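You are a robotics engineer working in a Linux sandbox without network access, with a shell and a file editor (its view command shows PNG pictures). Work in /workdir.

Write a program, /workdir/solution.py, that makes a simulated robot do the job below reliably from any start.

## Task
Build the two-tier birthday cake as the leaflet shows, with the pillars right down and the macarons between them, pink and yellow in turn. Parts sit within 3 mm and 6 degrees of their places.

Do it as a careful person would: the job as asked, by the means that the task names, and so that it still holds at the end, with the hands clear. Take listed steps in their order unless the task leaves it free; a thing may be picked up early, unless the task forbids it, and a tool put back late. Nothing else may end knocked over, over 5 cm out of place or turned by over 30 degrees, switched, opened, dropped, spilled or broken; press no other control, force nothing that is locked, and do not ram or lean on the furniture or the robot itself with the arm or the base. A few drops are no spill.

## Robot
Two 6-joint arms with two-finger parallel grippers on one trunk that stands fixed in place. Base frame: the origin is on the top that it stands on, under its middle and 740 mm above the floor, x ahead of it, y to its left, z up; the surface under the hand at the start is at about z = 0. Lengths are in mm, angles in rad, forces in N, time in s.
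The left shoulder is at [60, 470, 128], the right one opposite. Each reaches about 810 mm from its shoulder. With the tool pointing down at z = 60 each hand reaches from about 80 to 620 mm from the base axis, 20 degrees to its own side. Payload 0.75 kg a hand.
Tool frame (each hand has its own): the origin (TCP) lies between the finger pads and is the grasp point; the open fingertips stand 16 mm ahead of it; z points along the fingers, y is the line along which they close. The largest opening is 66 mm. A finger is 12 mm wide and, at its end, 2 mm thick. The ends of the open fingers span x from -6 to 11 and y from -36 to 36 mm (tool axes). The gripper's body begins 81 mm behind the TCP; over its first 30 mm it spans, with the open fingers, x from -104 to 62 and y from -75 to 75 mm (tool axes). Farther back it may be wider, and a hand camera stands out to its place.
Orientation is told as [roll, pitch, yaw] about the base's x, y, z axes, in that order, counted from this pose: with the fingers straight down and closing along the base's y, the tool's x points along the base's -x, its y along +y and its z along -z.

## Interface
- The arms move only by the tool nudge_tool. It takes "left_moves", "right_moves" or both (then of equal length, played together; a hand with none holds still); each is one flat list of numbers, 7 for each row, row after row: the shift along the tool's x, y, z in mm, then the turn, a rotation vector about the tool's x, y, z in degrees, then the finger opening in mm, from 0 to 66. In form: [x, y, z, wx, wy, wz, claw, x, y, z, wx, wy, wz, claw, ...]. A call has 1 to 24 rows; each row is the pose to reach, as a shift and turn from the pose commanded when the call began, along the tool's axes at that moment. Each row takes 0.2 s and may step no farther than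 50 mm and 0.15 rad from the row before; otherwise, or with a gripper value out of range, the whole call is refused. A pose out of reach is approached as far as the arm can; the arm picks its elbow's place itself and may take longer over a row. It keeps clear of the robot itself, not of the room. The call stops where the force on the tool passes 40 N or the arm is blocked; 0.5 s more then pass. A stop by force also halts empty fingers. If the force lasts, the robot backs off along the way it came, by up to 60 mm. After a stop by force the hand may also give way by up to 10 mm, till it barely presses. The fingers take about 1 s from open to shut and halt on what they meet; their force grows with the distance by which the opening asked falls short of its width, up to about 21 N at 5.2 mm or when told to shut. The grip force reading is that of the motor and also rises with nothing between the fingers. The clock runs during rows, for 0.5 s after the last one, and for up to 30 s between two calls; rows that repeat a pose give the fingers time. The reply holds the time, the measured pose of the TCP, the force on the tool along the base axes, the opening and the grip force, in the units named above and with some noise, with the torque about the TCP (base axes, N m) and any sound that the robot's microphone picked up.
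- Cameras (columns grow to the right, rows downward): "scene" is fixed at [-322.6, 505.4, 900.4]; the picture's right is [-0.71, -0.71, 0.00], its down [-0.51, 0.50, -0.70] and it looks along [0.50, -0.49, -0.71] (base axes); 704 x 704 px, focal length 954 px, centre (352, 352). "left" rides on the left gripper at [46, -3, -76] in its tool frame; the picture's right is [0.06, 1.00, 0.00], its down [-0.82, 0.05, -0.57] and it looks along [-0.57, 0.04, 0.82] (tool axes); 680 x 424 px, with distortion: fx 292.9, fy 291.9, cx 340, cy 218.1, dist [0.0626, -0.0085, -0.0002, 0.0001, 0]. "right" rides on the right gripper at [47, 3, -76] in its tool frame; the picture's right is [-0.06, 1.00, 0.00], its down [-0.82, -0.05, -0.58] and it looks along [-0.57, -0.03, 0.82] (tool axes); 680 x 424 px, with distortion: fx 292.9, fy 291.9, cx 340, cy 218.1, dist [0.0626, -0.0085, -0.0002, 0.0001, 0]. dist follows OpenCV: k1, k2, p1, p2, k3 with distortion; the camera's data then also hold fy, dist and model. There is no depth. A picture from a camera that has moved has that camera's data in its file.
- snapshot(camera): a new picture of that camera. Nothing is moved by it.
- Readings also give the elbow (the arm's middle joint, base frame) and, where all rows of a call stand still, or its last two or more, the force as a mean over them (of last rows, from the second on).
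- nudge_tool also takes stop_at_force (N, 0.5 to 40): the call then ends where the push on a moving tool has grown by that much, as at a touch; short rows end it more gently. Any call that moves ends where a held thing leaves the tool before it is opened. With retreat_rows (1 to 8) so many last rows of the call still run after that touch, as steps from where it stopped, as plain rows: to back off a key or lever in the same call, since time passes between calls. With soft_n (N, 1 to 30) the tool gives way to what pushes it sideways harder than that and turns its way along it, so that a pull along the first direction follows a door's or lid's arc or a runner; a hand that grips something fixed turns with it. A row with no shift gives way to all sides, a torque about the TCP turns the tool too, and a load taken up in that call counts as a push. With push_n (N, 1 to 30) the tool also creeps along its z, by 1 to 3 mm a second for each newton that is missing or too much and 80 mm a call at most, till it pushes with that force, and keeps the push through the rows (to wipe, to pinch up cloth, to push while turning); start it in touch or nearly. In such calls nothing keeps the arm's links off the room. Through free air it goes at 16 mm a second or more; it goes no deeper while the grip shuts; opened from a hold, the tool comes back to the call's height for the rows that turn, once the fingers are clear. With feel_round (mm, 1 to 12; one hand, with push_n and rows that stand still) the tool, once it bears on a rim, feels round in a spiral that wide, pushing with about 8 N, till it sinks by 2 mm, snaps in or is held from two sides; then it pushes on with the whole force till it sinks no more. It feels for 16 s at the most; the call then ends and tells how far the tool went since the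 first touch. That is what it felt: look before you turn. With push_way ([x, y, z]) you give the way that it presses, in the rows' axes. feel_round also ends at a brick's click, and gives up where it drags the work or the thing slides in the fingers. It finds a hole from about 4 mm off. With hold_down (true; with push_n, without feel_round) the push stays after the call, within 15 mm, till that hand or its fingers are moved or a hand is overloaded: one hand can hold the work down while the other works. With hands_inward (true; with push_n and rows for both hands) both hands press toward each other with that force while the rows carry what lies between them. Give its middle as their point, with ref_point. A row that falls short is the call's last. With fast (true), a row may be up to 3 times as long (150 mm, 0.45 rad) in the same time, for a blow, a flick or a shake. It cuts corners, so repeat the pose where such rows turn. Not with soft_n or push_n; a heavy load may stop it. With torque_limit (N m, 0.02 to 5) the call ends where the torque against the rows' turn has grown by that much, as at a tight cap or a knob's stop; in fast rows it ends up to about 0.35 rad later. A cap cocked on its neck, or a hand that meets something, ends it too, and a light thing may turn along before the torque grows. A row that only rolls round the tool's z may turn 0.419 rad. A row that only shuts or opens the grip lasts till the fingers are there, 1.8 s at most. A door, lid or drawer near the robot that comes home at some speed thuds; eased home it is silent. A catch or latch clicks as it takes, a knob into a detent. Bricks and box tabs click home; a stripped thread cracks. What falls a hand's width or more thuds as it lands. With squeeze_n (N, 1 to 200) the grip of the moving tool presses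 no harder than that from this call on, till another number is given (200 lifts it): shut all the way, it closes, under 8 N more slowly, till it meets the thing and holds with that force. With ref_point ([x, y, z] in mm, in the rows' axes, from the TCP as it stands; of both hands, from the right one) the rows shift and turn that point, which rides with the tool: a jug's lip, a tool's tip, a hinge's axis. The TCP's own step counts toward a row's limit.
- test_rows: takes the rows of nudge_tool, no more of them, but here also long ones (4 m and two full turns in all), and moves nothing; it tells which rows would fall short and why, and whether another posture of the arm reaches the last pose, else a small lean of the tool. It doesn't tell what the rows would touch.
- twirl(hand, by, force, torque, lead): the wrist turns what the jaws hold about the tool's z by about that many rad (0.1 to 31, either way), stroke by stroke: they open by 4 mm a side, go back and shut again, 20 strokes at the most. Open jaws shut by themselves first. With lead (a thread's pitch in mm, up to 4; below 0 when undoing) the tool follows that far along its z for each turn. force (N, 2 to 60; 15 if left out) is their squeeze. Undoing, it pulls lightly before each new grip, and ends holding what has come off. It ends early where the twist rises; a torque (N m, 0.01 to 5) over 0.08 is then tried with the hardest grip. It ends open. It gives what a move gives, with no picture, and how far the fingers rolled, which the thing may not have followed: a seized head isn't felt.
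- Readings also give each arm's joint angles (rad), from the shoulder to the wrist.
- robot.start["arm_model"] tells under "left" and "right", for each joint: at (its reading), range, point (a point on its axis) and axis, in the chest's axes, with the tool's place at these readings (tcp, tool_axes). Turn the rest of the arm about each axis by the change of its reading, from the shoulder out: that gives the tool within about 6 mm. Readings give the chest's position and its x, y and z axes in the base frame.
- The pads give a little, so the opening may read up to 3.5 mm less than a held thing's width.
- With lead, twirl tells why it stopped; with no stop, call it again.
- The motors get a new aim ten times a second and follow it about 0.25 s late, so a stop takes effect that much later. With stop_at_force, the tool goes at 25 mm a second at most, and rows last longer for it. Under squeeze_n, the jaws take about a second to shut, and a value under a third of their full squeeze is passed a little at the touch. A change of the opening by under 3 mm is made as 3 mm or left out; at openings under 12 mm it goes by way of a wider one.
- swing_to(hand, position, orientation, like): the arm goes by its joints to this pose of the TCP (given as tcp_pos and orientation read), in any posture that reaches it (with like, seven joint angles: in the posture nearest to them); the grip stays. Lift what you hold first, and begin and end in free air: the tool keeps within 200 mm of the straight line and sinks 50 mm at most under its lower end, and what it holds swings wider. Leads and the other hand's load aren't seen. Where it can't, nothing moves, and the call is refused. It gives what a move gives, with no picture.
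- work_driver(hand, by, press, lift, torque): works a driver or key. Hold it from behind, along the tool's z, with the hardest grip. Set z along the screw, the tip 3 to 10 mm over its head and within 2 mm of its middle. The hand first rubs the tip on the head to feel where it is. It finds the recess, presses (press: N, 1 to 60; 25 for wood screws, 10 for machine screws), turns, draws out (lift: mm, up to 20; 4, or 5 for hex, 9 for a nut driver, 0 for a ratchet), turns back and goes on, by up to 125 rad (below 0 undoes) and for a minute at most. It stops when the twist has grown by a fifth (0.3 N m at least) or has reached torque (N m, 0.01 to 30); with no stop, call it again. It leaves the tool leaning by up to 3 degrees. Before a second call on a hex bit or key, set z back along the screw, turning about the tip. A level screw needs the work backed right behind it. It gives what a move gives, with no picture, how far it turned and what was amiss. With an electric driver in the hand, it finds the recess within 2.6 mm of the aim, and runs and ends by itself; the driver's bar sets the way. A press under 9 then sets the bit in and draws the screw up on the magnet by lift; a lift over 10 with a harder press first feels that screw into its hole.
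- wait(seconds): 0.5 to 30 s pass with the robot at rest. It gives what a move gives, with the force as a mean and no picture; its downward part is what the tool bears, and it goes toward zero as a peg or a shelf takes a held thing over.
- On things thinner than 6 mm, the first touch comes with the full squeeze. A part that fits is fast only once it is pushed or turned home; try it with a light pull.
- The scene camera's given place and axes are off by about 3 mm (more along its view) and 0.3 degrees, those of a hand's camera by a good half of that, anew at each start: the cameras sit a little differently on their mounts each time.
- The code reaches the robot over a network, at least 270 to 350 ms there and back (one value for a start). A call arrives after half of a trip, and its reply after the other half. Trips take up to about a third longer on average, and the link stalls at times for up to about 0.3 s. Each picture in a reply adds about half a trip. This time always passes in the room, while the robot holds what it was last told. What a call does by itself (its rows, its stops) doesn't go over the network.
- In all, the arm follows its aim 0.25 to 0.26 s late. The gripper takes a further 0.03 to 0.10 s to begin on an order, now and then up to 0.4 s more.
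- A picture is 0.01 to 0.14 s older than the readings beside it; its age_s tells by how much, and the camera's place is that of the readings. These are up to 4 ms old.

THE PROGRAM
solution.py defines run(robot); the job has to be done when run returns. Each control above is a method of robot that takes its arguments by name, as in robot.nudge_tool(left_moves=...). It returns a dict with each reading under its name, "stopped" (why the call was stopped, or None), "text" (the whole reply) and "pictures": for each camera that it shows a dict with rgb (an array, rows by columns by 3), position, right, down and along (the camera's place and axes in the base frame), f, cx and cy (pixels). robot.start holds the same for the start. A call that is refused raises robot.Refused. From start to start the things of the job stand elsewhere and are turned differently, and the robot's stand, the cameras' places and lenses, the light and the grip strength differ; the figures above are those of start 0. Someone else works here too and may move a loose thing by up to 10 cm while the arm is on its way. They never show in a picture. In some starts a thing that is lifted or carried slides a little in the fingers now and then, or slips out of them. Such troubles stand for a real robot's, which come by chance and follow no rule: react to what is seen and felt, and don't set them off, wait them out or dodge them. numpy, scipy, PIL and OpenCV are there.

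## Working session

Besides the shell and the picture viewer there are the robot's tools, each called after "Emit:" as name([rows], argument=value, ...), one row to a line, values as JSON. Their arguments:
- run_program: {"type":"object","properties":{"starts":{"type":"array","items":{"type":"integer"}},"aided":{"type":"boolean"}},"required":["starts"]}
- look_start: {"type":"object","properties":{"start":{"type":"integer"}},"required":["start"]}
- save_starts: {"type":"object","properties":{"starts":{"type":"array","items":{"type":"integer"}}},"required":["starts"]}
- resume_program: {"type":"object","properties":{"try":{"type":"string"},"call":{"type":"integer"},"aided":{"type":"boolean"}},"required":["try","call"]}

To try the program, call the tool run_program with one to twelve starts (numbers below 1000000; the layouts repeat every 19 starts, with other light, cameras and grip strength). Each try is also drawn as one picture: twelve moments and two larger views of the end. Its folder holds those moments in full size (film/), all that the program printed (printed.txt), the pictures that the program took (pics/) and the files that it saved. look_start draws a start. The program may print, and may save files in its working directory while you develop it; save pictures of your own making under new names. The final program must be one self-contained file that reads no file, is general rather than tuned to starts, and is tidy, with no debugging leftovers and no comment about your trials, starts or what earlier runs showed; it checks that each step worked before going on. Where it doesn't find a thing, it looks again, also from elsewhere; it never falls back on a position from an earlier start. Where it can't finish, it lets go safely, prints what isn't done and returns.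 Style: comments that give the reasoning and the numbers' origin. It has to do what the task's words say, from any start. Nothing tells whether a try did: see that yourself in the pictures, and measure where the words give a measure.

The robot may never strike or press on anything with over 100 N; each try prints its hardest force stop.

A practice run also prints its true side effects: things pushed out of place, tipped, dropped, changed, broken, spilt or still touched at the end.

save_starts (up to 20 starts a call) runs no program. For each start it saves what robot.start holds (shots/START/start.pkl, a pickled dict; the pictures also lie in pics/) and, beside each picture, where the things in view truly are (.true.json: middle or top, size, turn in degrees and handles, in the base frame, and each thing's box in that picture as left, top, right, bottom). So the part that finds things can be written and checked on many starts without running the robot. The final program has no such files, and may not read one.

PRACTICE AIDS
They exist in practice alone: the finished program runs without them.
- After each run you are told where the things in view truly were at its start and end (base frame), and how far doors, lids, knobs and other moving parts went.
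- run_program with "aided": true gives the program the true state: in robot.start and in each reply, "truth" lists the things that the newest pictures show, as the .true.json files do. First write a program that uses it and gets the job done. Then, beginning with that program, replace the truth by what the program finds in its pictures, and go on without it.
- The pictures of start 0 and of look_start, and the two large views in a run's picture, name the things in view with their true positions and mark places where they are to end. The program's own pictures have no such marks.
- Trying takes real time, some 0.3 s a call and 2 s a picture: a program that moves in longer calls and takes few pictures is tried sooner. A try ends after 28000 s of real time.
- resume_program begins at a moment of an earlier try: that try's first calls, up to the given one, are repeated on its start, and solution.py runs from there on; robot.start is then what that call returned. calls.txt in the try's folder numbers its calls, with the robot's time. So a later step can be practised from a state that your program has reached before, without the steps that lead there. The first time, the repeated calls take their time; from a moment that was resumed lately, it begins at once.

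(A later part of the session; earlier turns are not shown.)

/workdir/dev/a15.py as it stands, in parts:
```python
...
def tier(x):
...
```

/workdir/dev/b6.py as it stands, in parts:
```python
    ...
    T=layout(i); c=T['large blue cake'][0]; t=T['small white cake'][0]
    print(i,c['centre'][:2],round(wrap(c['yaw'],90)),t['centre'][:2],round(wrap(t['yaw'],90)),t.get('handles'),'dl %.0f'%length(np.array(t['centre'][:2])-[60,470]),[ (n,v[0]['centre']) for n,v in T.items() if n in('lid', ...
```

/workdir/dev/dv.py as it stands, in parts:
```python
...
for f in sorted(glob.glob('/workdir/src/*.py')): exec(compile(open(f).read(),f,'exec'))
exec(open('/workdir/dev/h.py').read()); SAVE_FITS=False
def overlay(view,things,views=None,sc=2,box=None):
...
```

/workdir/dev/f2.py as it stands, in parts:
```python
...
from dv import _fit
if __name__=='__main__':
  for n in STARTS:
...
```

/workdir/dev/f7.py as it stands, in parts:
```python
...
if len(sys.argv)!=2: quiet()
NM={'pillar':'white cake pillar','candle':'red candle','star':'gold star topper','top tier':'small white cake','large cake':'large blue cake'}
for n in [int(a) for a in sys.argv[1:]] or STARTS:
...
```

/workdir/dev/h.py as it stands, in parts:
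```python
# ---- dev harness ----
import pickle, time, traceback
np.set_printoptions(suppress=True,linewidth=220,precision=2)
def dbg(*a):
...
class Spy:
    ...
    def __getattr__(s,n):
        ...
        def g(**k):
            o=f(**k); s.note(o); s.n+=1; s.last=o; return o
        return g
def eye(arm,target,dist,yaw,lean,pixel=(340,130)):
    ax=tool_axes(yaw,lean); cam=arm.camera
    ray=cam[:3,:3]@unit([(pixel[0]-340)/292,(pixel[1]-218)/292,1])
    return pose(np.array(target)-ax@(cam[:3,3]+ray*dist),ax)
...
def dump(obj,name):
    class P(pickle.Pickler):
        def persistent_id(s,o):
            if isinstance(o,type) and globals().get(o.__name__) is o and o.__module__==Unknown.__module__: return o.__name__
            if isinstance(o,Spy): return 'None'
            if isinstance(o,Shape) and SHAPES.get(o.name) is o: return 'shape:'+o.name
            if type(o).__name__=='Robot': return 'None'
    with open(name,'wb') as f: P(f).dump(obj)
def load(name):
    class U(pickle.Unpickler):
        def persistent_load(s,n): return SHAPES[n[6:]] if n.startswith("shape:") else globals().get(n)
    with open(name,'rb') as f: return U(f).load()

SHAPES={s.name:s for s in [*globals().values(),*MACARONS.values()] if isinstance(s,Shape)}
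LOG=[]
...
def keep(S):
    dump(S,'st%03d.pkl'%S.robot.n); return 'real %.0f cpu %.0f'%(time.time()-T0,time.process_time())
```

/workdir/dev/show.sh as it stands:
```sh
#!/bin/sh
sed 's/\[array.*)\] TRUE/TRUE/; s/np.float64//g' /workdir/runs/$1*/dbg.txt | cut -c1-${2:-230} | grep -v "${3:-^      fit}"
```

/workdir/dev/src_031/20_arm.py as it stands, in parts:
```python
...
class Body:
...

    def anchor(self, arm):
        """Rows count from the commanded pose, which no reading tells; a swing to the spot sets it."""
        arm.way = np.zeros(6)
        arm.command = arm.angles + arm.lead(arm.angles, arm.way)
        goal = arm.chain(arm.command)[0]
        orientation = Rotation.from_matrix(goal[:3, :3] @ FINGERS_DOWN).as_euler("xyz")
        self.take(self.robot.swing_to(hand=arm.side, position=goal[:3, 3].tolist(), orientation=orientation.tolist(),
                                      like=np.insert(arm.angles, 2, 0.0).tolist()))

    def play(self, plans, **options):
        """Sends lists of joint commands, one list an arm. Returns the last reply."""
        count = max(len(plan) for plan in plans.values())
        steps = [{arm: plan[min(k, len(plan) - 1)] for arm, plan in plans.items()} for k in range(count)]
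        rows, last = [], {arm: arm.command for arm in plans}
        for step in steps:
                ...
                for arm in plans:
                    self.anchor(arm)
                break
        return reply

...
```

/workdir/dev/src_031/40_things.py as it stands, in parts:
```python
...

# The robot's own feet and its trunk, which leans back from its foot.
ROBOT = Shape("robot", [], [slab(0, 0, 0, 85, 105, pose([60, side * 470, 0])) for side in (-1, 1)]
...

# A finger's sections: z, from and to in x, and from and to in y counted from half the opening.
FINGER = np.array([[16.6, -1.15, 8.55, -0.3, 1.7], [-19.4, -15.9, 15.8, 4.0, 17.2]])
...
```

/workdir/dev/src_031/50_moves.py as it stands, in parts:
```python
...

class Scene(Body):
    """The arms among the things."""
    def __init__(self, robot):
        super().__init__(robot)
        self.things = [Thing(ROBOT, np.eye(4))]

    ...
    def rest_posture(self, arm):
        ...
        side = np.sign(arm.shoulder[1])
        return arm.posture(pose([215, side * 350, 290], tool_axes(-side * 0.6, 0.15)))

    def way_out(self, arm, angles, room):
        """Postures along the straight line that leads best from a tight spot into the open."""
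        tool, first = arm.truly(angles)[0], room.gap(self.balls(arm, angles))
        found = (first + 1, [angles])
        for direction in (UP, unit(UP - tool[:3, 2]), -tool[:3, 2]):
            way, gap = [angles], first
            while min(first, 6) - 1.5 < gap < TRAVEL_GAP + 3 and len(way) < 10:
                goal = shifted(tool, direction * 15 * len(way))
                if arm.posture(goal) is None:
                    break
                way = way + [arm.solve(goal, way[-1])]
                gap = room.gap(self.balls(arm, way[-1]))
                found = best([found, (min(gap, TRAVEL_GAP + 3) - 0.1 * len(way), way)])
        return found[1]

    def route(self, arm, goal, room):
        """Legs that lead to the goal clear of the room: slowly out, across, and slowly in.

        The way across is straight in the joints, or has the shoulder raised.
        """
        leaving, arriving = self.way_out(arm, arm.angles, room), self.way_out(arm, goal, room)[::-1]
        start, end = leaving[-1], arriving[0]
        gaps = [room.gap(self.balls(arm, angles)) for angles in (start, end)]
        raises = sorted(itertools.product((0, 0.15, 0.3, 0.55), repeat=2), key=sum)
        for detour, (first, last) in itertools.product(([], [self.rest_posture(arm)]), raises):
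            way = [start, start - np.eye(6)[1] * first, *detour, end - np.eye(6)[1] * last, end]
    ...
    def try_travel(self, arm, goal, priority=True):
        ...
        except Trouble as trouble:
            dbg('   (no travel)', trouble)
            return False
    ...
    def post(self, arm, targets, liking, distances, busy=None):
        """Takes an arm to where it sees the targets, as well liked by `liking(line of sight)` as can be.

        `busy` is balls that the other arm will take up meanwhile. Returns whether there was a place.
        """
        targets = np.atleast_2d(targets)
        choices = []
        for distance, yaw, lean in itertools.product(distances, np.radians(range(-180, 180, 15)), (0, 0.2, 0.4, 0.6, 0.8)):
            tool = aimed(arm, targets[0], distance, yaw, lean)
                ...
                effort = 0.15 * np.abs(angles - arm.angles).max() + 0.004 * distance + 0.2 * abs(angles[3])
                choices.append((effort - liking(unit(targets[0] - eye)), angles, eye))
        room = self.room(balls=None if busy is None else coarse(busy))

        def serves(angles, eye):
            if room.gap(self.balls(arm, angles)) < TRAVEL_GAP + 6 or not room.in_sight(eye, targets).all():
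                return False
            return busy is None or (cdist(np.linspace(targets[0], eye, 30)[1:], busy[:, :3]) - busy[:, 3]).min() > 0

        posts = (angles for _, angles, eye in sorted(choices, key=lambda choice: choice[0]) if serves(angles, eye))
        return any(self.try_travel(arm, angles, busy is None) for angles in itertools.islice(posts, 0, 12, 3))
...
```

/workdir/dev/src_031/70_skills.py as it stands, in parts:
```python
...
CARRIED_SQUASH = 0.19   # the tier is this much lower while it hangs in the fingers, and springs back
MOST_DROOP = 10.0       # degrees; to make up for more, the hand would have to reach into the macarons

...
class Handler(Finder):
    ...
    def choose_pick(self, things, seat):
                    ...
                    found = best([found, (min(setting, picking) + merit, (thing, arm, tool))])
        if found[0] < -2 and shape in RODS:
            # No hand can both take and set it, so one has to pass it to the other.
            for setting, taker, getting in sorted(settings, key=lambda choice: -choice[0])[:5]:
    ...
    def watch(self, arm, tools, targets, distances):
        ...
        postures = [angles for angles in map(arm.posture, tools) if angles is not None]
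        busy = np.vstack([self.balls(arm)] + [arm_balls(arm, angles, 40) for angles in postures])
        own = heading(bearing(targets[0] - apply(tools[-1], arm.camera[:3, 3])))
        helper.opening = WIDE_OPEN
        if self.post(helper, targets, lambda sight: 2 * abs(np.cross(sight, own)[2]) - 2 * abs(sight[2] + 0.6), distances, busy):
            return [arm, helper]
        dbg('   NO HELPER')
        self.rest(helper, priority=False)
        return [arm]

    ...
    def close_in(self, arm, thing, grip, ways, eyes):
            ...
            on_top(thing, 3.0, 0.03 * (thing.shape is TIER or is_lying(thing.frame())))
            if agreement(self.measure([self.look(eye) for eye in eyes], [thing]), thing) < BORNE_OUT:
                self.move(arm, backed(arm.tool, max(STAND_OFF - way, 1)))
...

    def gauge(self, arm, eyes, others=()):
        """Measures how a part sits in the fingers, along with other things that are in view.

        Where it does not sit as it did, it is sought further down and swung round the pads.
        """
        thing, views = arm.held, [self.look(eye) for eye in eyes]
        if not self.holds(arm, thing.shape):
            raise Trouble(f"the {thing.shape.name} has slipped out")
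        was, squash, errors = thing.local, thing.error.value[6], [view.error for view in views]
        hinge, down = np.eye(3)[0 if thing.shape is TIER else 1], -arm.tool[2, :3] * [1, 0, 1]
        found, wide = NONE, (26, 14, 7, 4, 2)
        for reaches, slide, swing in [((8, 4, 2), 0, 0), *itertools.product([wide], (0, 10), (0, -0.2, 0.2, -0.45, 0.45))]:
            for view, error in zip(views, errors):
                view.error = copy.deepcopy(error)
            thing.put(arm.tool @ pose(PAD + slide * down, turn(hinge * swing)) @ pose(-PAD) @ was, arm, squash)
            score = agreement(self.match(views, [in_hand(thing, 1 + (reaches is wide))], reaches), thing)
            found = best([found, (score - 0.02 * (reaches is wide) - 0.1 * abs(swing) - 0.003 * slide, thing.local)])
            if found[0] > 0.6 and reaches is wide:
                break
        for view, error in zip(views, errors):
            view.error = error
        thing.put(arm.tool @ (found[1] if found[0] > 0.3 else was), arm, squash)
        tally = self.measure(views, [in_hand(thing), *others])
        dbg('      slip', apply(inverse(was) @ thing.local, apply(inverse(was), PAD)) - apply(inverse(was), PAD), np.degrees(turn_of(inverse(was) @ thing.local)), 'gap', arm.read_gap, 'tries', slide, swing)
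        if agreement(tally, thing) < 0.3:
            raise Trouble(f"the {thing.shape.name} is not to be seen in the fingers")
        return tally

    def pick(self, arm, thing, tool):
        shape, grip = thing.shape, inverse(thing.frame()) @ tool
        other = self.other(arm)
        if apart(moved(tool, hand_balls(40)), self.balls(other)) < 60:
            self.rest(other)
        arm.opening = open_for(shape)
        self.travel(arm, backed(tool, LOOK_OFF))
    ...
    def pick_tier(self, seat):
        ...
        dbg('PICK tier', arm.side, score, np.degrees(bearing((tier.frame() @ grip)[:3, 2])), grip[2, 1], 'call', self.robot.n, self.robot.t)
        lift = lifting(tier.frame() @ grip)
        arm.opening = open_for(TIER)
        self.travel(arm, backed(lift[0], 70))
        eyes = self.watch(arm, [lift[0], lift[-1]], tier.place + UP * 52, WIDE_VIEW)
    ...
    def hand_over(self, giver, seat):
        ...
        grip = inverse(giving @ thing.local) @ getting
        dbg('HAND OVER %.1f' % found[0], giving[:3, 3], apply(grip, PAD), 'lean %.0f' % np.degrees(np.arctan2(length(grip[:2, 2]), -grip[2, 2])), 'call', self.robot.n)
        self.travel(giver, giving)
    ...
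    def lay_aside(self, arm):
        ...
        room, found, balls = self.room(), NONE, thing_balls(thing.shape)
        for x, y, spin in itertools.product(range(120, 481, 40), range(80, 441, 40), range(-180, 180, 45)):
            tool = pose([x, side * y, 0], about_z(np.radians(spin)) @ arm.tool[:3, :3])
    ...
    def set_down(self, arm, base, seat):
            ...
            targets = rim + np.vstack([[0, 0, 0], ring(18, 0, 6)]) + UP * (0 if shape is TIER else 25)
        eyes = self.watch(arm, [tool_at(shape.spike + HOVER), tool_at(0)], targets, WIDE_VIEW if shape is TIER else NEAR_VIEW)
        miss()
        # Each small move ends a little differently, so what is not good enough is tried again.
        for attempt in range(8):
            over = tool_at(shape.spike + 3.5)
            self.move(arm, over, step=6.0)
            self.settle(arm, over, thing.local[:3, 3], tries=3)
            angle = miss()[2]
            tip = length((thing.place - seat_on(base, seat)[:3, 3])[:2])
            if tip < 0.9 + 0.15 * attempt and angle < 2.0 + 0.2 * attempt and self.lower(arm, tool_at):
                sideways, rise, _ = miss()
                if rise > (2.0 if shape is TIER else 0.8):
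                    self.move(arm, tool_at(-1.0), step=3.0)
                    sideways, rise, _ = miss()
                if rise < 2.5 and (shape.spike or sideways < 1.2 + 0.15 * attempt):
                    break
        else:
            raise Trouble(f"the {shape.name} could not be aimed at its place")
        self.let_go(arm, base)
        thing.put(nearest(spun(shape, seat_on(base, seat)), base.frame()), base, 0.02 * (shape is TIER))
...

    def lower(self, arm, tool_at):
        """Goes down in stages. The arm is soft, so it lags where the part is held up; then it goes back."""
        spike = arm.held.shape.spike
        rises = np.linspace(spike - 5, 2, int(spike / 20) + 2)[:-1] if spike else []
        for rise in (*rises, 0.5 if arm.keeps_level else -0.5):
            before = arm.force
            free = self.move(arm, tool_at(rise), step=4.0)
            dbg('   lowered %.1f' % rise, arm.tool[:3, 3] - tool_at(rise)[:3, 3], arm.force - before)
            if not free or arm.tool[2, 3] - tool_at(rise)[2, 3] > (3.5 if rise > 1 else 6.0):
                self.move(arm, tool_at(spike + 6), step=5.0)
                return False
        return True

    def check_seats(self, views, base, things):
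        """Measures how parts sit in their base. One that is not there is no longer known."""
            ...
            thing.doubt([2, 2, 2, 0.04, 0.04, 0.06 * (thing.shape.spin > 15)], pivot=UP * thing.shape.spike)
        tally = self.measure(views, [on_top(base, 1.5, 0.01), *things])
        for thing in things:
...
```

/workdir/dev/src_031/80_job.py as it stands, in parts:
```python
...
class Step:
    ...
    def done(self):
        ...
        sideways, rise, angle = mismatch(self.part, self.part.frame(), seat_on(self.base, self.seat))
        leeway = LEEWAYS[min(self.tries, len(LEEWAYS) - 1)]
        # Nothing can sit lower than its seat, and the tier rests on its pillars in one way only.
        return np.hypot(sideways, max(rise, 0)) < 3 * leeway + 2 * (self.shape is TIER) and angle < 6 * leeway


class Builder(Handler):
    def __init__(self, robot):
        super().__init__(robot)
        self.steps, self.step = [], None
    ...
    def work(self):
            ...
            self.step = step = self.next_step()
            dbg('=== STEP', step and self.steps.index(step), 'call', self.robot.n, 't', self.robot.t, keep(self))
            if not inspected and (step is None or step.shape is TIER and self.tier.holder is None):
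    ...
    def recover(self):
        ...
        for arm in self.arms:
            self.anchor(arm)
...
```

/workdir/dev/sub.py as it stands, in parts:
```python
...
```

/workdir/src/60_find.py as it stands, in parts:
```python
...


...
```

```bash
cd /workdir; python3 - <<'E'
exec(open('dev/sub.py').read())
A='src/20_arm.py'
cut(A,'    def anchor(self, arm):','    def play(','''    def anchor(self, arm):
        """Rows count from the commanded pose, which no reading tells; a swing to the spot sets it."""
        arm.way = np.zeros(6)
        arm.command = arm.angles + arm.lead(arm.angles, arm.way)
        goal = arm.chain(arm.command)[0]
        orientation = Rotation.from_matrix(goal[:3, :3] @ FINGERS_DOWN).as_euler("xyz")
        try:
            self.take(self.robot.swing_to(hand=arm.side, position=goal[:3, 3].tolist(), orientation=orientation.tolist(),
                                          like=np.insert(arm.angles, 2, 0.0).tolist()))
        except self.robot.Refused:
            # It refuses in touch with things. After a stop there, the robot counts from the measured pose.
            arm.command = arm.angles.copy()

''')
T='src/40_things.py'
cut(T,"# The robot's own feet","# A finger's sections",'''# What is fixed: the robot's feet, its trunk, which leans back from its foot, and the kitchen's left
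# wall, which may stand as near as just behind the left foot, where a folded arm's elbow would go.
FIXTURES = Shape("fixtures", [], [slab(0, 0, 0, 85, 105, pose([60, side * 470, 0])) for side in (-1, 1)]
                 + [drum(55, 0, 50), slab(0, 0, 0, 800, 24, pose((0, 0, 0), turn([0, -0.2, 0]))),
                    slab(900, 100, 0, 1000, seat=pose([0, 700, 0]))])

''')
M='src/50_moves.py'
sub(M,"Thing(ROBOT,","Thing(FIXTURES,")
sub(M,"pose([215, side * 350, 290], tool_axes(-side * 0.6, 0.15))","pose([265, side * 385, 290], tool_axes(-side * 0.4, 0.15))")
S='src/70_skills.py'
cut(S,'    def gauge(self','    def pick(self','''    def gauge(self, arm, eyes, others=()):
        """Measures how a part sits in the fingers, along with other things that are in view."""
        thing, views = arm.held, [self.look(eye) for eye in eyes]
        if not self.holds(arm, thing.shape):
            raise Trouble(f"the {thing.shape.name} has slipped out")
        was, squash = thing.local, thing.error.value[6]
        dbg('      gauge', record(self, views, [thing, *others]))

        def trial(reaches, slide=0, swing=0.0):
            """How much of its outline is found when it is sought further down and swung round the pads."""
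            hinge, down = np.eye(3)[0 if thing.shape is TIER else 1], -arm.tool[2, :3] * [1, 0, 1]
            thing.put(arm.tool @ pose(PAD + slide * down, turn(hinge * swing)) @ pose(-PAD) @ was, arm, squash)
            tally = self.match(views, [in_hand(thing, reaches[0] / 12)], reaches)
            for view in views:
                view.error.value = view.arm.bias.copy()
            return agreement(tally, thing) * np.sqrt(sum(found.sum() for _, found in tally.values())), thing.local

        # Mostly it sits as it did. A pose further off has to fit clearly better to be believed.
        usual, local = trial((12, 7, 4, 2))
        slipped, moved_to = best(trial((26, 14, 7, 4, 2), *guess) for guess in itertools.product((0, 10), (0, -0.3, 0.3)))
        thing.put(arm.tool @ (moved_to if slipped > 1.3 * usual else was), arm, squash)
        tally = self.measure(views, [in_hand(thing), *others])
        dbg('      slip', apply(inverse(was) @ thing.local, apply(inverse(was), PAD)) - apply(inverse(was), PAD), np.degrees(turn_of(inverse(was) @ thing.local)), 'gap', arm.read_gap, 'ratio %.2f' % (slipped / max(usual, 0.01)))
        if agreement(tally, thing) < 0.3:
            raise Trouble(f"the {thing.shape.name} is not to be seen in the fingers")
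        return tally

''')
cut(S,"        # Each small move ends","        self.let_go(arm, base)",'''        # Each small move ends a little differently, so what is not good enough is tried again.
        for attempt in range(8):
            over = tool_at(shape.spike + (3.5 if shape.spike else 2.5))
            self.move(arm, over, step=6.0)
            self.settle(arm, over, thing.local[:3, 3], tries=3)
            sideways, rise, angle = miss()
            tip = length((thing.place - seat_on(base, seat)[:3, 3])[:2]) if shape.spike else sideways
            if tip > 0.9 + 0.15 * attempt or angle > 2.0 + 0.2 * attempt:
                continue
            # The cake is never pressed: parts are let go just over their seat, and settle by their weight.
            if self.lower(arm, tool_at) if shape.spike else rise < 4.5:
                if shape is not TIER or miss()[1] < 3.5:
                    break
        else:
            raise Trouble(f"the {shape.name} could not be aimed at its place")
''')
cut(S,"    def lower(self","    def check_seats",'''    def lower(self, arm, tool_at):
        """Goes down in stages. The arm is soft, so it lags where the part is held up; then it goes back."""
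        spike = arm.held.shape.spike
        for rise in np.linspace(spike - 5, 1.0, int(spike / 20) + 2):
            free = self.move(arm, tool_at(rise), step=4.0)
            dbg('   lowered %.1f' % rise, arm.tool[:3, 3] - tool_at(rise)[:3, 3], arm.force, self.robot.near(arm.held))
            if not free or arm.tool[2, 3] - tool_at(rise)[2, 3] > 4.0:
                self.move(arm, tool_at(spike + 6), step=5.0)
                return False
        return True

''')
sub(S,"        tally = self.measure(views, [on_top(base, 1.5, 0.01), *things])","        dbg('      check', record(self, views, [on_top(base, 1.5, 0.01), *things]))\n        tally = self.measure(views, [on_top(base, 1.5, 0.01), *things])")
sub(S,"range(120, 481, 40), range(80, 441, 40)","range(120, 421, 30), range(80, 411, 30)")
F='src/60_find.py'
sub(F,"found = (score, (thing.frame(), thing.holder))\n","found = (score, (before if thing.holder else thing.frame(), thing.holder))\n")
sub(F,"# A part that was put somewhere is far more likely there than anywhere else.","# A part in its seat is far more likely there than anywhere else, and was measured better from near.")
J='src/80_job.py'
cut(J,"        leeway = LEEWAYS","\n\nclass Builder",'''        leeway = LEEWAYS[min(self.tries, len(LEEWAYS) - 1)]
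        # A part in a hole, or on the pillars, can only be right or far off; a macaron can lie anywhere.
        if self.shape.spike:
            return max(sideways, rise) < 5 and angle < 6 * max(leeway, self.shape is not STAR)
        return sideways < 3 * leeway and rise < 5 and angle < 6
''')
sub(J,'''            self.anchor(arm)
            if arm.held and arm.read_gap''','''            if arm.held and arm.read_gap''')
sub(J,'''        """After a setback: feels what the hands still hold, and looks at everything anew."""
''','''        """After a setback: feels what the hands still hold, and looks at everything anew."""
        self.take(self.robot.wait(seconds=0.5))
''')
sub(M,"            self.anchor(arm)\n            raise Trouble(f\"the {arm.side} arm was held up","            self.anchor(arm)\n            raise Trouble(f\"the {arm.side} arm was held up")
H='dev/h.py'
sub(H,"            if isinstance(o,Spy): return 'None'\n","            if isinstance(o,Spy): return 'None'\n            if isinstance(o,np.ndarray) and id(o) in PICS: return 'pic:'+PICS[id(o)][0]\n            if isinstance(o,np.ndarray) and o.dtype==np.float32 and o.ndim==3 and o.shape[0]==424: return 'None'\n            if isinstance(o,np.ndarray) and o.dtype==np.uint8 and o.shape==(424,680): return ('mask',cv2.imencode('.png',o)[1].tobytes())\n")
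sub(H,'''        def persistent_load(s,n): return SHAPES''','''        def persistent_load(s,n):
            if isinstance(n,tuple): return cv2.imdecode(np.frombuffer(n[1],np.uint8),0)
            if n.startswith('pic:'): return cv2.imread(os.path.dirname(name)+'/'+n[4:])[...,::-1].copy()
            return SHAPES''')
sub(H,"import pickle, time, traceback\n","import pickle, time, traceback, os\nPICS={}\n")
sub(H,"o=f(**k); s.note(o); s.n+=1; s.last=o; return o","""o=f(**k); s.note(o); s.n+=1; s.last=o
            if n=='snapshot':
                rgb=o['pictures'][k['camera']]['rgb']; nm='p%04d.png'%s.n; cv2.imwrite(nm,rgb[...,::-1],[16,1]); PICS[id(rgb)]=(nm,rgb)
                while len(PICS)>40: PICS.pop(next(iter(PICS)))
            return o""")
open(H,'a').write('''
RECS=[]
def record(S,views,things):
    RECS.append(0); nm='rec%03d.pkl'%len(RECS); dump((S,views,things,dict(S.robot.truth)),nm); return nm
''')
sub(S,"            if agreement(self.measure([self.look(eye) for eye in eyes], [thing]), thing) < BORNE_OUT:","            views = [self.look(eye) for eye in eyes]\n            dbg('      close', record(self, views, [thing]))\n            if agreement(self.measure(views, [thing]), thing) < BORNE_OUT:")
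E
ls runs/031_start3/pics | sed -n '1,12p' | tr '\n' ' '; du -sh runs/031_start3; grep -n "ROBOT" -r src dev/*.py | head
```

```text
000_left.json 000_left.png 000_right.json 000_right.png 000_scene.json 000_scene.png 007_left.json 007_left.png 010_left.json 010_left.png 013_left.json 013_left.png 219M	runs/031_start3
dev/a17.py:20:    D=layout(i); C=fr(D['large blue cake'][0],0,np.pi/2); cake=Thing(CAKE,C); rob=Thing(ROBOT,np.eye(4)); leaf=Thing(LEAFLET,pose([C[0,3]+185,0,0]))
dev/a18.py:20:    D=layout(i); C=fr(D['large blue cake'][0],0,np.pi/2); cake=Thing(CAKE,C); rob=Thing(ROBOT,np.eye(4)); leaf=Thing(LEAFLET,pose([C[0,3]+185,0,0]))
```

```bash
cd /workdir; python3 - <<'E'
exec(open('dev/sub.py').read())
S='src/70_skills.py'
cut(S,"        def trial(reaches","        tally = self.measure(views, [in_hand(thing), *others])",'''        hinge, down = np.eye(3)[0 if thing.shape is TIER else 1], -arm.tool[2, :3] * [1, 0, 1]
        found, share = NONE, 0
        # Mostly it sits as it did. Slid down or swung round the pads, it has to fit better to be believed.
        for reach, slide, swing, odds in SLIPS:
            if swing == 0 or share < 0.6:
                thing.put(arm.tool @ pose(PAD + slide * down, turn(hinge * swing)) @ pose(-PAD) @ was, arm, squash)
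                tally = self.match(views, [in_hand(thing, reach / 12)], (reach, reach // 2, 4, 2))
                for view in views:
                    view.error.value = view.arm.bias.copy()
                share = max(share, agreement(tally, thing))
                count = sum(borne_out.sum() for _, borne_out in tally.values())
                found = best([found, (odds * agreement(tally, thing) * np.sqrt(count), (thing.local, reach))])
        dbg('      hyp', found[1][1], '%.2f' % share)
        thing.put(arm.tool @ (was if found[1][1] == SLIPS[0][0] else found[1][0]), arm, squash)
''')
sub(S,", 'ratio %.2f' % (slipped / max(usual, 0.01))","")
sub(S,"record(self, views, [thing, *others]))\n\n","record(self, views, [thing, *others]))\n")
sub(S,"MOST_DROOP =","""# Guesses at how a part has slipped: the reach of the search (px), slide (mm), swing (rad) and the odds.
SLIPS = ((10, 0, 0, 1.0), (24, 0, 0, 0.94), (24, 10, 0, 0.9), *((24, slide, swing, 0.75) for slide in (0, 10) for swing in (-0.3, 0.3)))
MOST_DROOP =""")
E
cat > dev/dry.py <<'E'
"""kinematic dry run with perfect perception"""
exec(open('/workdir/dev/o.py').read())
VERB=os.environ.get('V')
NOTES=[]
def dbg(*a):
    s=' '.join(str(x) for x in a)
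    if VERB: print(s)
    if any(k in s for k in ('NO HELPER','SETBACK','HAND OVER','no travel','LOW')): NOTES.append(CUR[0]+s.strip()[:60])
    if s.startswith('=== STEP'): CUR[0]='%s:'%a[1]
    if s.startswith('PICK'): PICKS.append(a[1][:2]+a[2][0].upper()+(str(a[4])[5:] if a[1]!='tier' else '') if a[0]=='PICK' else 'tier'+a[1][0].upper())
CUR=['']; PICKS=[]
def keep(S): return ''
def record(*a): return ''
def agreement(*a): return 0.9
class Fake:
    n=0; t=0
    class Refused(Exception): pass
    def __init__(s,start): s.start=start
    def wait(s,**k): return None
    def near(s,t): return ''
def truth_of(n):
    T={}
    for c in ('scene','left','right'):
        J=json.load(open(f'/workdir/shots/{n}/pics/000_{c}.true.json')); J=J if isinstance(J,list) else J['things']
        for t in J:
            if not any(length(np.array(u['centre'])-t['centre'])<3 for u in T.get(t['name'],[])): T.setdefault(t['name'],[]).append(t)
    return T
class Dry(Builder):
    worst=99; rows=0; elbow=0
    def take(s,r): return r
    def anchor(s,arm): arm.way=np.zeros(6); arm.command=arm.angles+arm.lead(arm.angles,arm.way)
    def follow(s,arm,legs,**o):
        qs=np.vstack([arm.paced(*l) for l in legs]); s.rows+=len(qs)+4; s.robot.n+=1; s.robot.t=round(s.rows*.2)
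        arm.gap=max(arm.opening,arm.held.shape.width+1 if arm.held else 0)
        room=s.room([t for t in s.things if t is s.target or (t is s.riser and s.target is s.tier)],balls=coarse(s.balls(s.other(arm))) if not s.meeting else None)
        for q in qs:
            g=room.gap(arm_balls(arm,q,arm.gap))
            if arm is s.left: s.elbow=max(s.elbow,arm.chain(q)[1][2][1])
            if g<s.worst: s.worst=g; s.where=CUR[0]+sys._getframe(2).f_code.co_name
        arm.angles=qs[-1]; return True
    target=None; meeting=False; where=''
    def grip(s,arm,opening,rows=1,**o):
        arm.opening=opening; arm.gap=max(opening,s.target.shape.width+1 if opening==0 else 0); arm.read_gap=s.target.shape.width*.9; s.rows+=9
    def look(s,arm):
        s.rows+=2
        class V: pass
        v=V(); v.arm=arm; v.tool=arm.tool; return v
    def measure(s,*a,**k): return None
    def gauge(s,arm,eyes,others=()):
        s.rows+=2*len(eyes); return None
    def pick(s,arm,thing,tool): s.target=thing; return super().pick(arm,thing,tool)
    def pick_tier(s,seat): s.target=s.tier; return super().pick_tier(seat)
    def hand_over(s,*a):
        s.meeting=True
        try: return super().hand_over(*a)
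        finally: s.meeting=False
    def take_stock(s,views): pass
    def get_bearings(s):
        s.survey(); T=s.T
        fr=lambda t,z=0,per=2*np.pi: pose([*t['centre'][:2],z],about_z(wrap(np.radians(t['yaw']),per)))
        s.cake.put(fr(T['large blue cake'][0],0,np.pi/2)); s.tier.put(fr(T['small white cake'][0],50,np.pi/2)); s.riser.put(fr(T['small white cake'][0]))
        used=set()
        for t in s.stock:
            if t.shape in BLOCKS:
                rods=T['white cake pillar' if t.shape is PILLAR_BLOCK else 'red candle']; P=np.array([r['centre'][:2] for r in rods],float)
                d=P[cdist(P,P).argmax()//len(P)]-P[cdist(P,P).argmax()%len(P)]
                t.put(pose([*P.mean(0),0],about_z(bearing(d))))
            elif t.shape is LEAFLET:
                u=T['cake leaflet'][0]; A=about_z(np.radians(u['yaw']+90)); t.put(pose(np.r_[u['centre'][:2],0]-A[:,0]*90,A))
            elif t.shape is STAR:
                u=T['gold star topper'][0]; A=about_z(np.radians(u['yaw']))@turn([np.radians(92),0,0]); t.put(pose(np.array(u['centre'])-A[:,2]*58,A))
            elif t.shape in MACARONS.values():
                L=[u for u in T.get(t.shape.name,[]) if id(u) not in used] or [{'centre':[150,-330,0],'yaw':0}]; used.add(id(L[0])); t.put(fr(L[0]))
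        s.things+=s.stock+[s.riser]
        slants = (0, 0.8), (-1.2, 0.6), (1.2, 0.6), (0, 0.3), (0.6, 0.5), (-0.6, 1.0)
        k=len(s.circle(s.cake.place + UP * (CAKE_TOP + 5), slants, (230, 280)))
        if k<12: NOTES.append('circle%d'%k)
SETBACKS=3
if __name__=='__main__':
  for n in [int(a) for a in sys.argv[1:]] or range(19):
    t0=time.time(); NOTES.clear(); PICKS.clear(); CUR[0]=''
    S=Dry(Fake(pickle.load(open(f'/workdir/shots/{n}/start.pkl','rb')))); S.T=truth_of(n)
    import io,contextlib
    with contextlib.redirect_stdout(sys.stdout if VERB else io.StringIO()): S.build(); S.leave()
    print(n,'done',sum(s.done for s in S.steps),'t',S.robot.t,'cpu %.0f'%(time.time()-t0),'gap %.1f'%S.worst,S.where,'elbow %.0f'%S.elbow,' '.join(PICKS),NOTES,flush=True)
E
python3 dev/dry.py 3 2>&1 | tail -20 | cut -c1-400
```

```text
Traceback (most recent call last):
  File "/workdir/dev/dry.py", line 84, in <module>
    with contextlib.redirect_stdout(sys.stdout if VERB else io.StringIO()): S.build(); S.leave()
                                                                            ~~~~~~~^^
  File "/workdir/src/80_job.py", line 123, in build
    self.get_bearings()
    ~~~~~~~~~~~~~~~~~^^
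  File "/workdir/dev/dry.py", line 69, in get_bearings
    u=T['cake leaflet'][0]; A=about_z(np.radians(u['yaw']+90)); t.put(pose(np.r_[u['centre'][:2],0]-A[:,0]*90,A))
      ~^^^^^^^^^^^^^^^^
KeyError: 'cake leaflet'
```

```bash
cd /workdir; python3 - <<'E'
exec(open('dev/sub.py').read())
sub('dev/dry.py',"u=T['cake leaflet'][0];","u=T.get('cake leaflet',[{'centre':s.cake.place+[260,0,0],'yaw':-90}])[0];")
E
python3 dev/dry.py 3 5 2>&1 | tail -20 | cut -c1-600
```

```text
3 done 14 t 734 cpu 21 gap -0.7 9:close_in elbow 555 piL30 piL30 piL30 piL30 piL15 yeR30 yeR0 piR0 tierR stL75 caL45 caL75 caL45 caL30 ['4:NO HELPER', '6:NO HELPER', '7:NO HELPER', '8:NO HELPER', '9:(no travel) the right arm has no free way', '9:(no travel) the right arm has no free way', '9:(no travel) the right arm has no free way', '9:(no travel) the right arm has no free way', '9:NO HELPER', '9:!!! SETBACK the right arm has no free way call 148 t 472']
5 done 11 t 681 cpu 23 gap -0.4 9:close_in elbow 554 piL30 piL30 piL30 piL30 piL30 yeR0 yeR15 piR0 tierR stL60 caL30 caL15 ['5:NO HELPER', '6:NO HELPER', '8:(no travel) the right arm has no free way', '8:NO HELPER', '11:!!! SETBACK the left arm has no free way call 175 t 583', '11:!!! SETBACK the left arm has no free way call 187 t 627', '11:!!! SETBACK the left arm has no free way call 199 t 668']
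```

```bash
cd /workdir; cat > dev/dry2.py <<'E'
__name__='x'; exec(open('/workdir/dev/dry.py').read())
import collections
def post(self, arm, targets, liking, distances, busy=None):
    ok=Scene.post(self,arm,targets,liking,distances,busy)
    if not ok:
        targets = np.atleast_2d(targets); C=collections.Counter(); room = self.room(balls=None if busy is None else coarse(busy)); r0=self.room()
        for distance, yaw, lean in itertools.product(distances, np.radians(range(-180, 180, 15)), (0, 0.2, 0.4, 0.6, 0.8)):
            tool = aimed(arm, targets[0], distance, yaw, lean); angles = arm.posture(tool)
            if angles is None: continue
            eye = apply(tool, arm.camera[:3, 3])
            C[(r0.gap(self.balls(arm, angles)) > TRAVEL_GAP + 6, room.gap(self.balls(arm, angles)) > TRAVEL_GAP + 6, int(room.in_sight(eye, targets).sum()), (cdist(np.linspace(targets[0], eye, 30)[1:], busy[:, :3]) - busy[:, 3]).min() > 0)]+=1
        print(CUR[0],arm.side,targets[0],[(tuple(int(x) for x in k),v) for k,v in sorted(C.items())])
    return ok
Dry.post=post
def travel(self,arm,goal,priority=True):
    try: Scene.travel(self,arm,goal,priority)
    except Trouble as t:
        other=self.other(arm); room = self.room(balls=coarse(self.balls(other)))
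        if goal.ndim==2: goal=arm.solve(goal,arm.posture(goal))
        lv,ar=self.way_out(arm, arm.angles, room), self.way_out(arm, goal, room)
        print(CUR[0],t,'from',arm.tool[:3,3],'to',arm.truly(goal)[0][:3,3],'leave',[round(room.gap(self.balls(arm,q)),1) for q in lv],'arr',[round(room.gap(self.balls(arm,q)),1) for q in ar],'other',other.tool[:3,3])
        raise
Dry.travel=travel
for n in [int(a) for a in sys.argv[1:]]:
    S=Dry(Fake(pickle.load(open(f'/workdir/shots/{n}/start.pkl','rb')))); S.T=truth_of(n); S.build()
E
python3 dev/dry2.py 3 5 2>&1 | cut -c1-330 | sed 's/np.float64//g'
```

```text
4: right [324.23  90.9   95.  ] [((0, 0, 4, 0), 1), ((0, 0, 5, 0), 2), ((0, 0, 7, 0), 18), ((1, 0, 5, 0), 3), ((1, 0, 6, 0), 1), ((1, 0, 7, 0), 35), ((1, 1, 5, 0), 6), ((1, 1, 6, 0), 2), ((1, 1, 7, 0), 22)]
6: left [256.1   15.23  95.  ] [((0, 0, 3, 0), 1), ((0, 0, 5, 0), 1), ((0, 0, 6, 0), 1), ((0, 0, 7, 0), 63), ((1, 0, 4, 0), 2), ((1, 0, 5, 0), 2), ((1, 0, 6, 0), 6), ((1, 0, 7, 0), 167), ((1, 0, 7, 1), 2), ((1, 1, 4, 0), 1), ((1, 1, 5, 0), 1), ((1, 1, 6, 0), 4), ((1, 1, 7, 0), 17)]
7: left [331.77 -52.9   95.  ] [((0, 0, 4, 0), 2), ((0, 0, 5, 0), 1), ((0, 0, 6, 0), 1), ((0, 0, 7, 0), 28), ((1, 0, 4, 0), 1), ((1, 0, 5, 0), 2), ((1, 0, 6, 0), 3), ((1, 0, 7, 0), 44), ((1, 1, 5, 0), 3), ((1, 1, 6, 0), 8), ((1, 1, 7, 0), 24)]
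8: left [328.  19. 130.] [((0, 0, 7, 0), 10), ((1, 0, 7, 0), 6), ((1, 1, 7, 0), 67)]
9: the right arm has no free way from [236.95  42.03 130.75] to [362.54 -40.52 255.89] leave [(1.0), (9.2)] arr [(47.2)] other [317.24  18.43 233.85]
9: the right arm has no free way from [236.95  42.03 130.75] to [355.24 -85.46 286.99] leave [(1.0), (9.2)] arr [(70.2)] other [317.24  18.43 233.85]
9: the right arm has no free way from [236.95  42.03 130.75] to [ 360.69 -105.1   263.21] leave [(1.0), (9.2)] arr [(82.3)] other [317.24  18.43 233.85]
9: the right arm has no free way from [236.95  42.03 130.75] to [ 285.92 -130.02  324.44] leave [(1.0), (9.2)] arr [(62.6)] other [317.24  18.43 233.85]
9: right [328.    19.   172.24] [((1, 0, 2, 0), 38), ((1, 0, 2, 1), 36), ((1, 1, 2, 0), 2), ((1, 1, 2, 1), 22)]
9: the right arm has no free way from [236.95  42.03 130.75] to [ 265.46 -384.85  291.43] leave [(1.0), (9.2)] arr [(172.4)] other [317.24  18.43 233.85]
Setback: the right arm has no free way
5: left [295.  12.  95.] [((0, 0, 4, 0), 2), ((0, 0, 6, 0), 2), ((0, 0, 7, 0), 58), ((1, 0, 4, 0), 4), ((1, 0, 6, 0), 5), ((1, 0, 7, 0), 144), ((1, 0, 7, 1), 1), ((1, 1, 5, 0), 1), ((1, 1, 6, 0), 4), ((1, 1, 7, 0), 19)]
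6: left [151.  12.  95.] [((0, 0, 0, 0), 5), ((0, 0, 4, 0), 1), ((0, 0, 5, 0), 1), ((0, 0, 6, 0), 2), ((0, 0, 7, 0), 96), ((1, 0, 5, 0), 2), ((1, 0, 6, 0), 3), ((1, 0, 7, 0), 162), ((1, 0, 7, 1), 6), ((1, 1, 5, 0), 2), ((1, 1, 6, 0), 6), ((1, 1, 7, 0), 23)]
8: the right arm has no free way from [226.6 -60.  139.1] to [ 265.42 -384.78  291.43] leave [(18.7)] arr [(172.3)] other [162.72  -3.26 294.75]
8: the right arm has no free way from [162.72  -3.26 294.75] to [237.96  37.68 233.44] leave [(18.7), (33.0)] arr [(-21.1), (-11.8), (-0.5), (12.0), (25.3)] other [226.6 -60.  139.1]
8: left [223.  12. 130.] [((0, 0, 0, 0), 2), ((0, 0, 7, 0), 19), ((1, 1, 7, 0), 80)]
11: the left arm has no free way from [294.14 245.17 122.62] to [223.   -19.15 257.87] leave [(18.6), (33.6)] arr [(0.8), (5.1)] other [ 265.42 -384.78  291.43]
Setback: the left arm has no free way
11: the left arm has no free way from [265.4  384.79 291.42] to [223.   -19.15 257.87] leave [(55.9)] arr [(0.8), (5.1)] other [ 265.42 -384.78  291.43]
Setback: the left arm has no free way
11: the left arm has no free way from [265.4  384.79 291.42] to [223.   -19.15 257.87] leave [(55.9)] arr [(0.8), (5.1)] other [ 265.42 -384.78  291.43]
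Setback: the left arm has no free way
```

```bash
cd /workdir; cat > dev/dry3.py <<'E'
__name__='x'; exec(open('/workdir/dev/dry.py').read())
for n in [int(a) for a in sys.argv[1:]] or range(19):
    S=Dry(Fake(pickle.load(open(f'/workdir/shots/{n}/start.pkl','rb')))); S.T=truth_of(n); S.survey=lambda:None; S.circle=lambda *a:[]; S.get_bearings(); S.steps=S.read_leaflet()
    for st in S.steps[:8]:
        t=[t for t in S.things if t.shape is st.shape and t.holder is not S.cake][0]; t.put(seat_on(st.base,st.seat),S.cake)
    seat=seat_on(S.cake,S.steps[8].seat); room=S.room([S.tier]); frame=S.tier.frame(); arm=S.right; ch=[]
    for grip in plate_grips():
        for start in spun(TIER, frame):
          for end0 in spun(TIER, seat):
            tw=np.degrees(wrap(bearing(end0[:3,0])-bearing(start[:3,0])))
            if abs(tw)>100: continue
            lift, end = lifting(start @ grip), end0 @ grip
            high, over, _ = level_way(lift[-1], shifted(end, UP * (TIER.spike + HOVER)))
            tools = [backed(lift[0], LOOK_OFF), lift[0], lift[-1], *(between(high, over, k / 4) for k in range(5)), end, backed(end, OFF_THE_PLATE)]
            score = ease(arm, room, [(tool, open_for(TIER)) for tool in tools])
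            if score>-99: ch.append((round(score,1),round(np.degrees(bearing(lift[-1][:3,2]))),round(np.degrees(bearing(end[:3,2]))),int(round(grip[2,1])),round(min(arm.posture(t)[4] for t in tools),2)))
    print(n,[tuple(float(x) for x in c) for c in sorted(ch)[::-1][:7]])
E
python3 dev/dry3.py | sed 's/\.0,/,/g'
```

```text
0 [(5.5, -1, 15, -1, 1.27), (2.4, 74, 90, 1, 1.24), (1.4, 89, 105, 1, 1.34), (0.8, 89, 105, -1, 1.33)]
1 [(6.4, 93, 103, 1, 1.22), (6.1, 93, 103, -1, 1.21), (5.5, 78, 88, 1, 1.05), (5.3, 78, 88, -1, 1.04)]
2 [(6.5, 85, 101, 1, 1.46), (6.4, 55, 71, 1, 1.16), (6.2, 85, 101, -1, 1.46), (5.8, 70, 86, 1, 1.3), (5.6, -20, -4, -1, 1.22), (5.5, 70, 86, -1, 1.3), (4.6, 55, 71, -1, 1.16)]
3 [(6.5, -17, -12, -1, 1.42), (6.4, 103, 108, 1, 1.37), (6.2, 103, 108, -1, 1.36), (6.2, 13, 18, -1, 1.16), (6.1, -17, -12, 1, 1.41), (2.8, 73, 78, 1, 1.03), (1.5, 88, 93, 1, 1.18)]
4 [(6.5, 124, 99, 1, 1.29), (6.3, 94, 69, 1, 0.99), (6.2, 124, 99, -1, 1.29), (6.2, 94, 69, -1, 0.98), (6.2, -56, 9, 1, 1.37), (5.7, 109, 84, 1, 1.11), (5.5, 109, 84, -1, 1.11)]
5 [(6.5, 102, 105, 1, 1.27), (6.2, 102, 105, -1, 1.27), (5.7, 87, 90, 1, 1.12)]Traceback (most recent call last):
  File "/workdir/dev/dry3.py", line 3, in <module>
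    S=Dry(Fake(pickle.load(open(f'/workdir/shots/{n}/start.pkl','rb')))); S.T=truth_of(n); S.survey=lambda:None; S.circle=lambda *a:[]; S.get_bearings(); S.steps=S.read_leaflet()
                                                                                                                                        ~~~~~~~~~~~~~~^^
  File "<string>", line 71, in get_bearings
KeyError: 'gold star topper'
```

```bash
cd /workdir; python3 - <<'E'
exec(open('dev/sub.py').read())
M='src/50_moves.py'
cut(M,"    def way_out(self","    def route(self",'''    def way_out(self, arm, angles, room):
        """Postures along up to three straight lines that lead from a tight spot into the open.

        They go up or back along the fingers, and sideways only where that gains nothing.
        """
        way, gap = [angles], room.gap(self.balls(arm, angles))
        least = min(gap, 6) - 1.5
        for _ in range(3):
            tool, found = arm.truly(way[-1])[0], (gap + 1, (way, gap))
            aside = [(unit(heading(k * np.pi / 2) + UP / 2), 8) for k in range(4)]
            for direction, cost in [(UP, 0), (unit(UP - tool[:3, 2]), 0), (-tool[:3, 2], 0)] + aside:
                longer, free = way, gap
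                for distance in range(12, 140, 12):
                    if least < free < TRAVEL_GAP + 3 and found[0] < TRAVEL_GAP + 3 - cost:
                        goal = shifted(tool, direction * distance)
                        longer = longer + [arm.solve(goal, longer[-1])]
                        at_ease = span(arm.truly(longer[-1])[0], goal) < 1 and longer[-1][4] > 0.2
                        free = room.gap(self.balls(arm, longer[-1])) if at_ease else least
                        found = best([found, (min(free, TRAVEL_GAP + 3) - cost - distance / 150, (longer, free))])
            if found[1][0] is way:
                break
            way, gap = found[1]
        return way

''')
cut(M,"        def serves(angles, eye):","        posts = (",'''        def serves(angles, eye):
            if room.gap(self.balls(arm, angles)) < TRAVEL_GAP + 6:
                return False
            return np.mean(room.in_sight(eye, targets) & (busy is None or ~behind(eye, targets, busy))) > 0.55

''')
sub(M,'''Takes an arm to where it sees the targets, as well liked by `liking(line of sight)` as can be.

        `busy` is balls that the other arm will take up meanwhile. Returns whether there was a place.''','''Takes an arm to where it sees most of the targets, as well liked by `liking(line of sight)` as can be.

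        `busy` is balls that the other arm will take up meanwhile. Returns whether there was a place.''')
sub(M,"aimed(arm, targets[0], distance","aimed(arm, middle, distance")
sub(M,"liking(unit(targets[0] - eye))","liking(unit(middle - eye))")
sub(M,"        choices = []\n        for distance, yaw","        middle, choices = targets.mean(axis=0), []\n        for distance, yaw")
sub(M,"room = self.room(balls=None if busy is None else coarse(busy))","room = self.room(balls=None if busy is None else coarse(np.vstack([busy, self.balls(self.other(arm))])))")
sub(M,"class Scene(Body):",'''def behind(eye, targets, balls):
    """Which targets are hidden by balls, these being taken a little larger to close the gaps between them."""
    ways = targets - eye
    parts = np.clip((balls[:, :3] - eye) @ ways.T / np.sum(ways ** 2, axis=1), 0, 1)
    return (np.linalg.norm(eye + parts[..., None] * ways - balls[:, None, :3], axis=2) < balls[:, 3:] + 2.5).any(axis=0)


class Scene(Body):''')
S='src/70_skills.py'
cut(S,"        busy = np.vstack([self.balls(arm)]","        helper.opening = WIDE_OPEN",'''        busy = np.vstack([arm_balls(arm, angles, arm.gap) for angles in (arm.angles, *postures)])
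        own = heading(bearing(targets.mean(axis=0) - apply(tools[-1], arm.camera[:3, 3])))
''')
sub(S,'''        self.rest(helper, priority=False)
        return [arm]''','''        return [arm]''')
cut(S,"        other = self.other(arm)\n        if apart(moved(tool","        arm.opening = open_for(shape)","        self.rest(self.other(arm))\n")
sub(S,"        lift = lifting(tier.frame() @ grip)\n        arm.opening","        lift = lifting(tier.frame() @ grip)\n        self.rest(self.other(arm))\n        arm.opening")
cut(S,"        if shape in RODS:\n            targets =","        eyes = self.watch(arm, [tool_at(",'''        if shape in RODS:
            targets = rim + np.outer([2, 7, 12], UP)
        else:
            targets = rim + (ring(60, 25, 8) if shape is TIER else ring(18, 12, 12))
''')
sub(S,"if found[0] < -2 and shape in RODS:","if found[0] < 2.5 and shape in RODS:")
sub(S,"# No hand can both take and set it, so","# No hand can both take and set it with room to spare, so")
F='src/60_find.py'
sub(F,'''        for arm, (swing, tilt) in itertools.product(self.arms, slants):
''','''        for arm, (swing, tilt) in itertools.product(self.arms, slants):
            self.rest(self.other(arm))
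''')
sub('dev/dry.py',"    return T\nclass Dry","""    for m in STARTS:
        if m%19==n and any(len(T.get(k,[]))<c for k,c in (('gold star topper',1),('cake leaflet',1),('pink macaron',2),('yellow macaron',2))):
            for k,v in getsv(m)['truth'].items():
                if len(v)>len(T.get(k,[])): T[k]=v
    return T
class Dry""")
sub('dev/dry.py',"    def take(s,r): return r","    def take(s,r): return r\n    def check_seats(s,*a): pass")
E
(python3 dev/dry.py 0 1 2 3 4 5 6 7 8 9 > /tmp/d1 2>&1 & python3 dev/dry.py 10 11 12 13 14 15 16 17 18 > /tmp/d2 2>&1; wait); cat /tmp/d1 /tmp/d2 | cut -c1-420
```

```text
0 done 14 t 727 cpu 17 gap -6.0 9:close_in elbow 553 piL30 piL30 piL30 piL30 piR0 yeR0 yeR0 piR0 tierR stL75 caL45 caR45 caL45 caL30 []
1 done 7 t 442 cpu 19 gap 3.0 7:pick elbow 556 piL30 piL30 piL30 piL30 piR42 yeR30 yeR0 piR15 ['7:!!! SETBACK the right arm has no free way call 127 t 397', '7:(no travel) the right arm has no free way', '7:(no travel) the right arm has no free way', '7:(no travel) the right arm has no free way', '7:(no travel) the right arm has no free way', '7:(no travel) the right arm has no free way', '7:!!! SETBACK the right arm
2 done 9 t 553 cpu 12 gap 2.2 1:pick elbow 554 piL45 piL30 piL30 piL30 piR0 yeR0 yeR15 piR0 tierR ['6:NO HELPER', '7:NO HELPER', '9:!!! SETBACK neither hand can bring a star to its place call ', '9:!!! SETBACK neither hand can bring a star to its place call ', '9:!!! SETBACK neither hand can bring a star to its place call ']
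3 done 14 t 735 cpu 19 gap -0.7 9:close_in elbow 553 piL30 piL30 piL30 piL30 piL15 yeR30 yeR0 piR0 tierR stL75 caL45 caL75 caL45 caL30 []
4 done 14 t 715 cpu 19 gap -0.5 9:close_in elbow 536 piL30 piL30 piL30 piL30 piL15 yeR30 yeR15 piR0 tierR stL75 caL58 caL75 caL45 caL30 ['11:NO HELPER']
5 done 14 t 763 cpu 22 gap -0.4 9:close_in elbow 536 piL30 piL30 piL30 piL30 piL30 yeR0 yeR15 piR0 tierR stL60 caL30 caL15 caL45 caL30 []
6 done 14 t 711 cpu 17 gap -0.3 9:close_in elbow 536 piL30 piL30 piL30 piL30 piL15 yeR30 yeR0 piR0 tierR stL75 caL58 caL75 caL45 caL30 []
7 done 14 t 723 cpu 19 gap -0.5 9:close_in elbow 548 piL30 piL30 piL30 piL30 piL15 yeL30 yeR0 piR0 tierR stL75 caL30 caL58 caL45 caL30 ['11:NO HELPER']
8 done 14 t 721 cpu 14 gap -0.4 9:close_in elbow 544 piL30 piL30 piL30 piL30 piL15 yeR30 yeR0 piR20 tierR stL75 caL45 caL75 caL45 caL30 []
9 done 14 t 768 cpu 19 gap -1.2 11:set_down elbow 548 piL30 piL30 piL30 piL30 piL0 yeR30 yeR15 piR0 tierR stL75 caL45 caL15 caL45 caL30 ['0:!!! SETBACK the left arm has no free way call 34 t 106', '0:(no travel) the left arm has no free way']
10 done 9 t 561 cpu 13 gap 3.3 4:close_in elbow 554 piL30 piL30 piL30 piL30 piL15 yeR0 yeR0 piR0 tierR ['9:!!! SETBACK neither hand can bring a star to its place call ', '9:!!! SETBACK neither hand can bring a star to its place call ', '9:!!! SETBACK neither hand can bring a star to its place call ']
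11 done 14 t 722 cpu 18 gap -0.1 9:close_in elbow 536 piL30 piL30 piL30 piL30 piR42 yeR30 yeR0 piR0 tierR stL75 caL45 caL75 caL45 caL30 ['11:NO HELPER']
12 done 14 t 719 cpu 17 gap -0.3 9:close_in elbow 546 piL30 piL30 piL30 piL30 piR42 yeR0 yeR0 piR0 tierR stL75 caL58 caR45 caL45 caL30 []
13 done 14 t 708 cpu 19 gap -0.4 9:close_in elbow 536 piL30 piL30 piL30 piL30 piL30 yeR0 yeR0 piR30 tierR stL75 caL45 caL75 caL45 caL30 []
14 done 9 t 582 cpu 15 gap 3.7 4:close_in elbow 554 piL30 piL30 piL30 piL30 piR0 yeR0 yeR15 piR0 tierR ['6:NO HELPER', '7:NO HELPER', '9:!!! SETBACK neither hand can bring a star to its place call ', '9:!!! SETBACK neither hand can bring a star to its place call ', '9:!!! SETBACK neither hand can bring a star to its place call ']
15 done 9 t 565 cpu 15 gap 1.9 1:pick elbow 554 piL30 piL30 piL30 piL30 piR42 yeR0 yeR0 piR0 tierR ['6:NO HELPER', '7:NO HELPER', '9:!!! SETBACK neither hand can bring a star to its place call ', '9:!!! SETBACK neither hand can bring a star to its place call ', '9:!!! SETBACK neither hand can bring a star to its place call ']
16 done 14 t 719 cpu 20 gap -0.8 11:set_down elbow 547 piL30 piL30 piL30 piL30 piL15 yeR0 yeR0 piR0 tierR stL60 caL45 caL15 caL45 caL30 []
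17 done 14 t 713 cpu 18 gap -0.1 9:close_in elbow 536 piL30 piL30 piL30 piL30 piR42 yeR42 yeR30 piR0 tierR stL75 caL45 caL58 caL45 caL30 ['11:NO HELPER']
18 done 9 t 568 cpu 12 gap 2.0 2:pick elbow 554 piL30 piL30 piL30 piL30 piR0 yeR0 yeR0 piR0 tierR ['7:NO HELPER', '9:!!! SETBACK neither hand can bring a star to its place call ', '9:!!! SETBACK neither hand can bring a star to its place call ', '9:!!! SETBACK neither hand can bring a star to its place call ']
```

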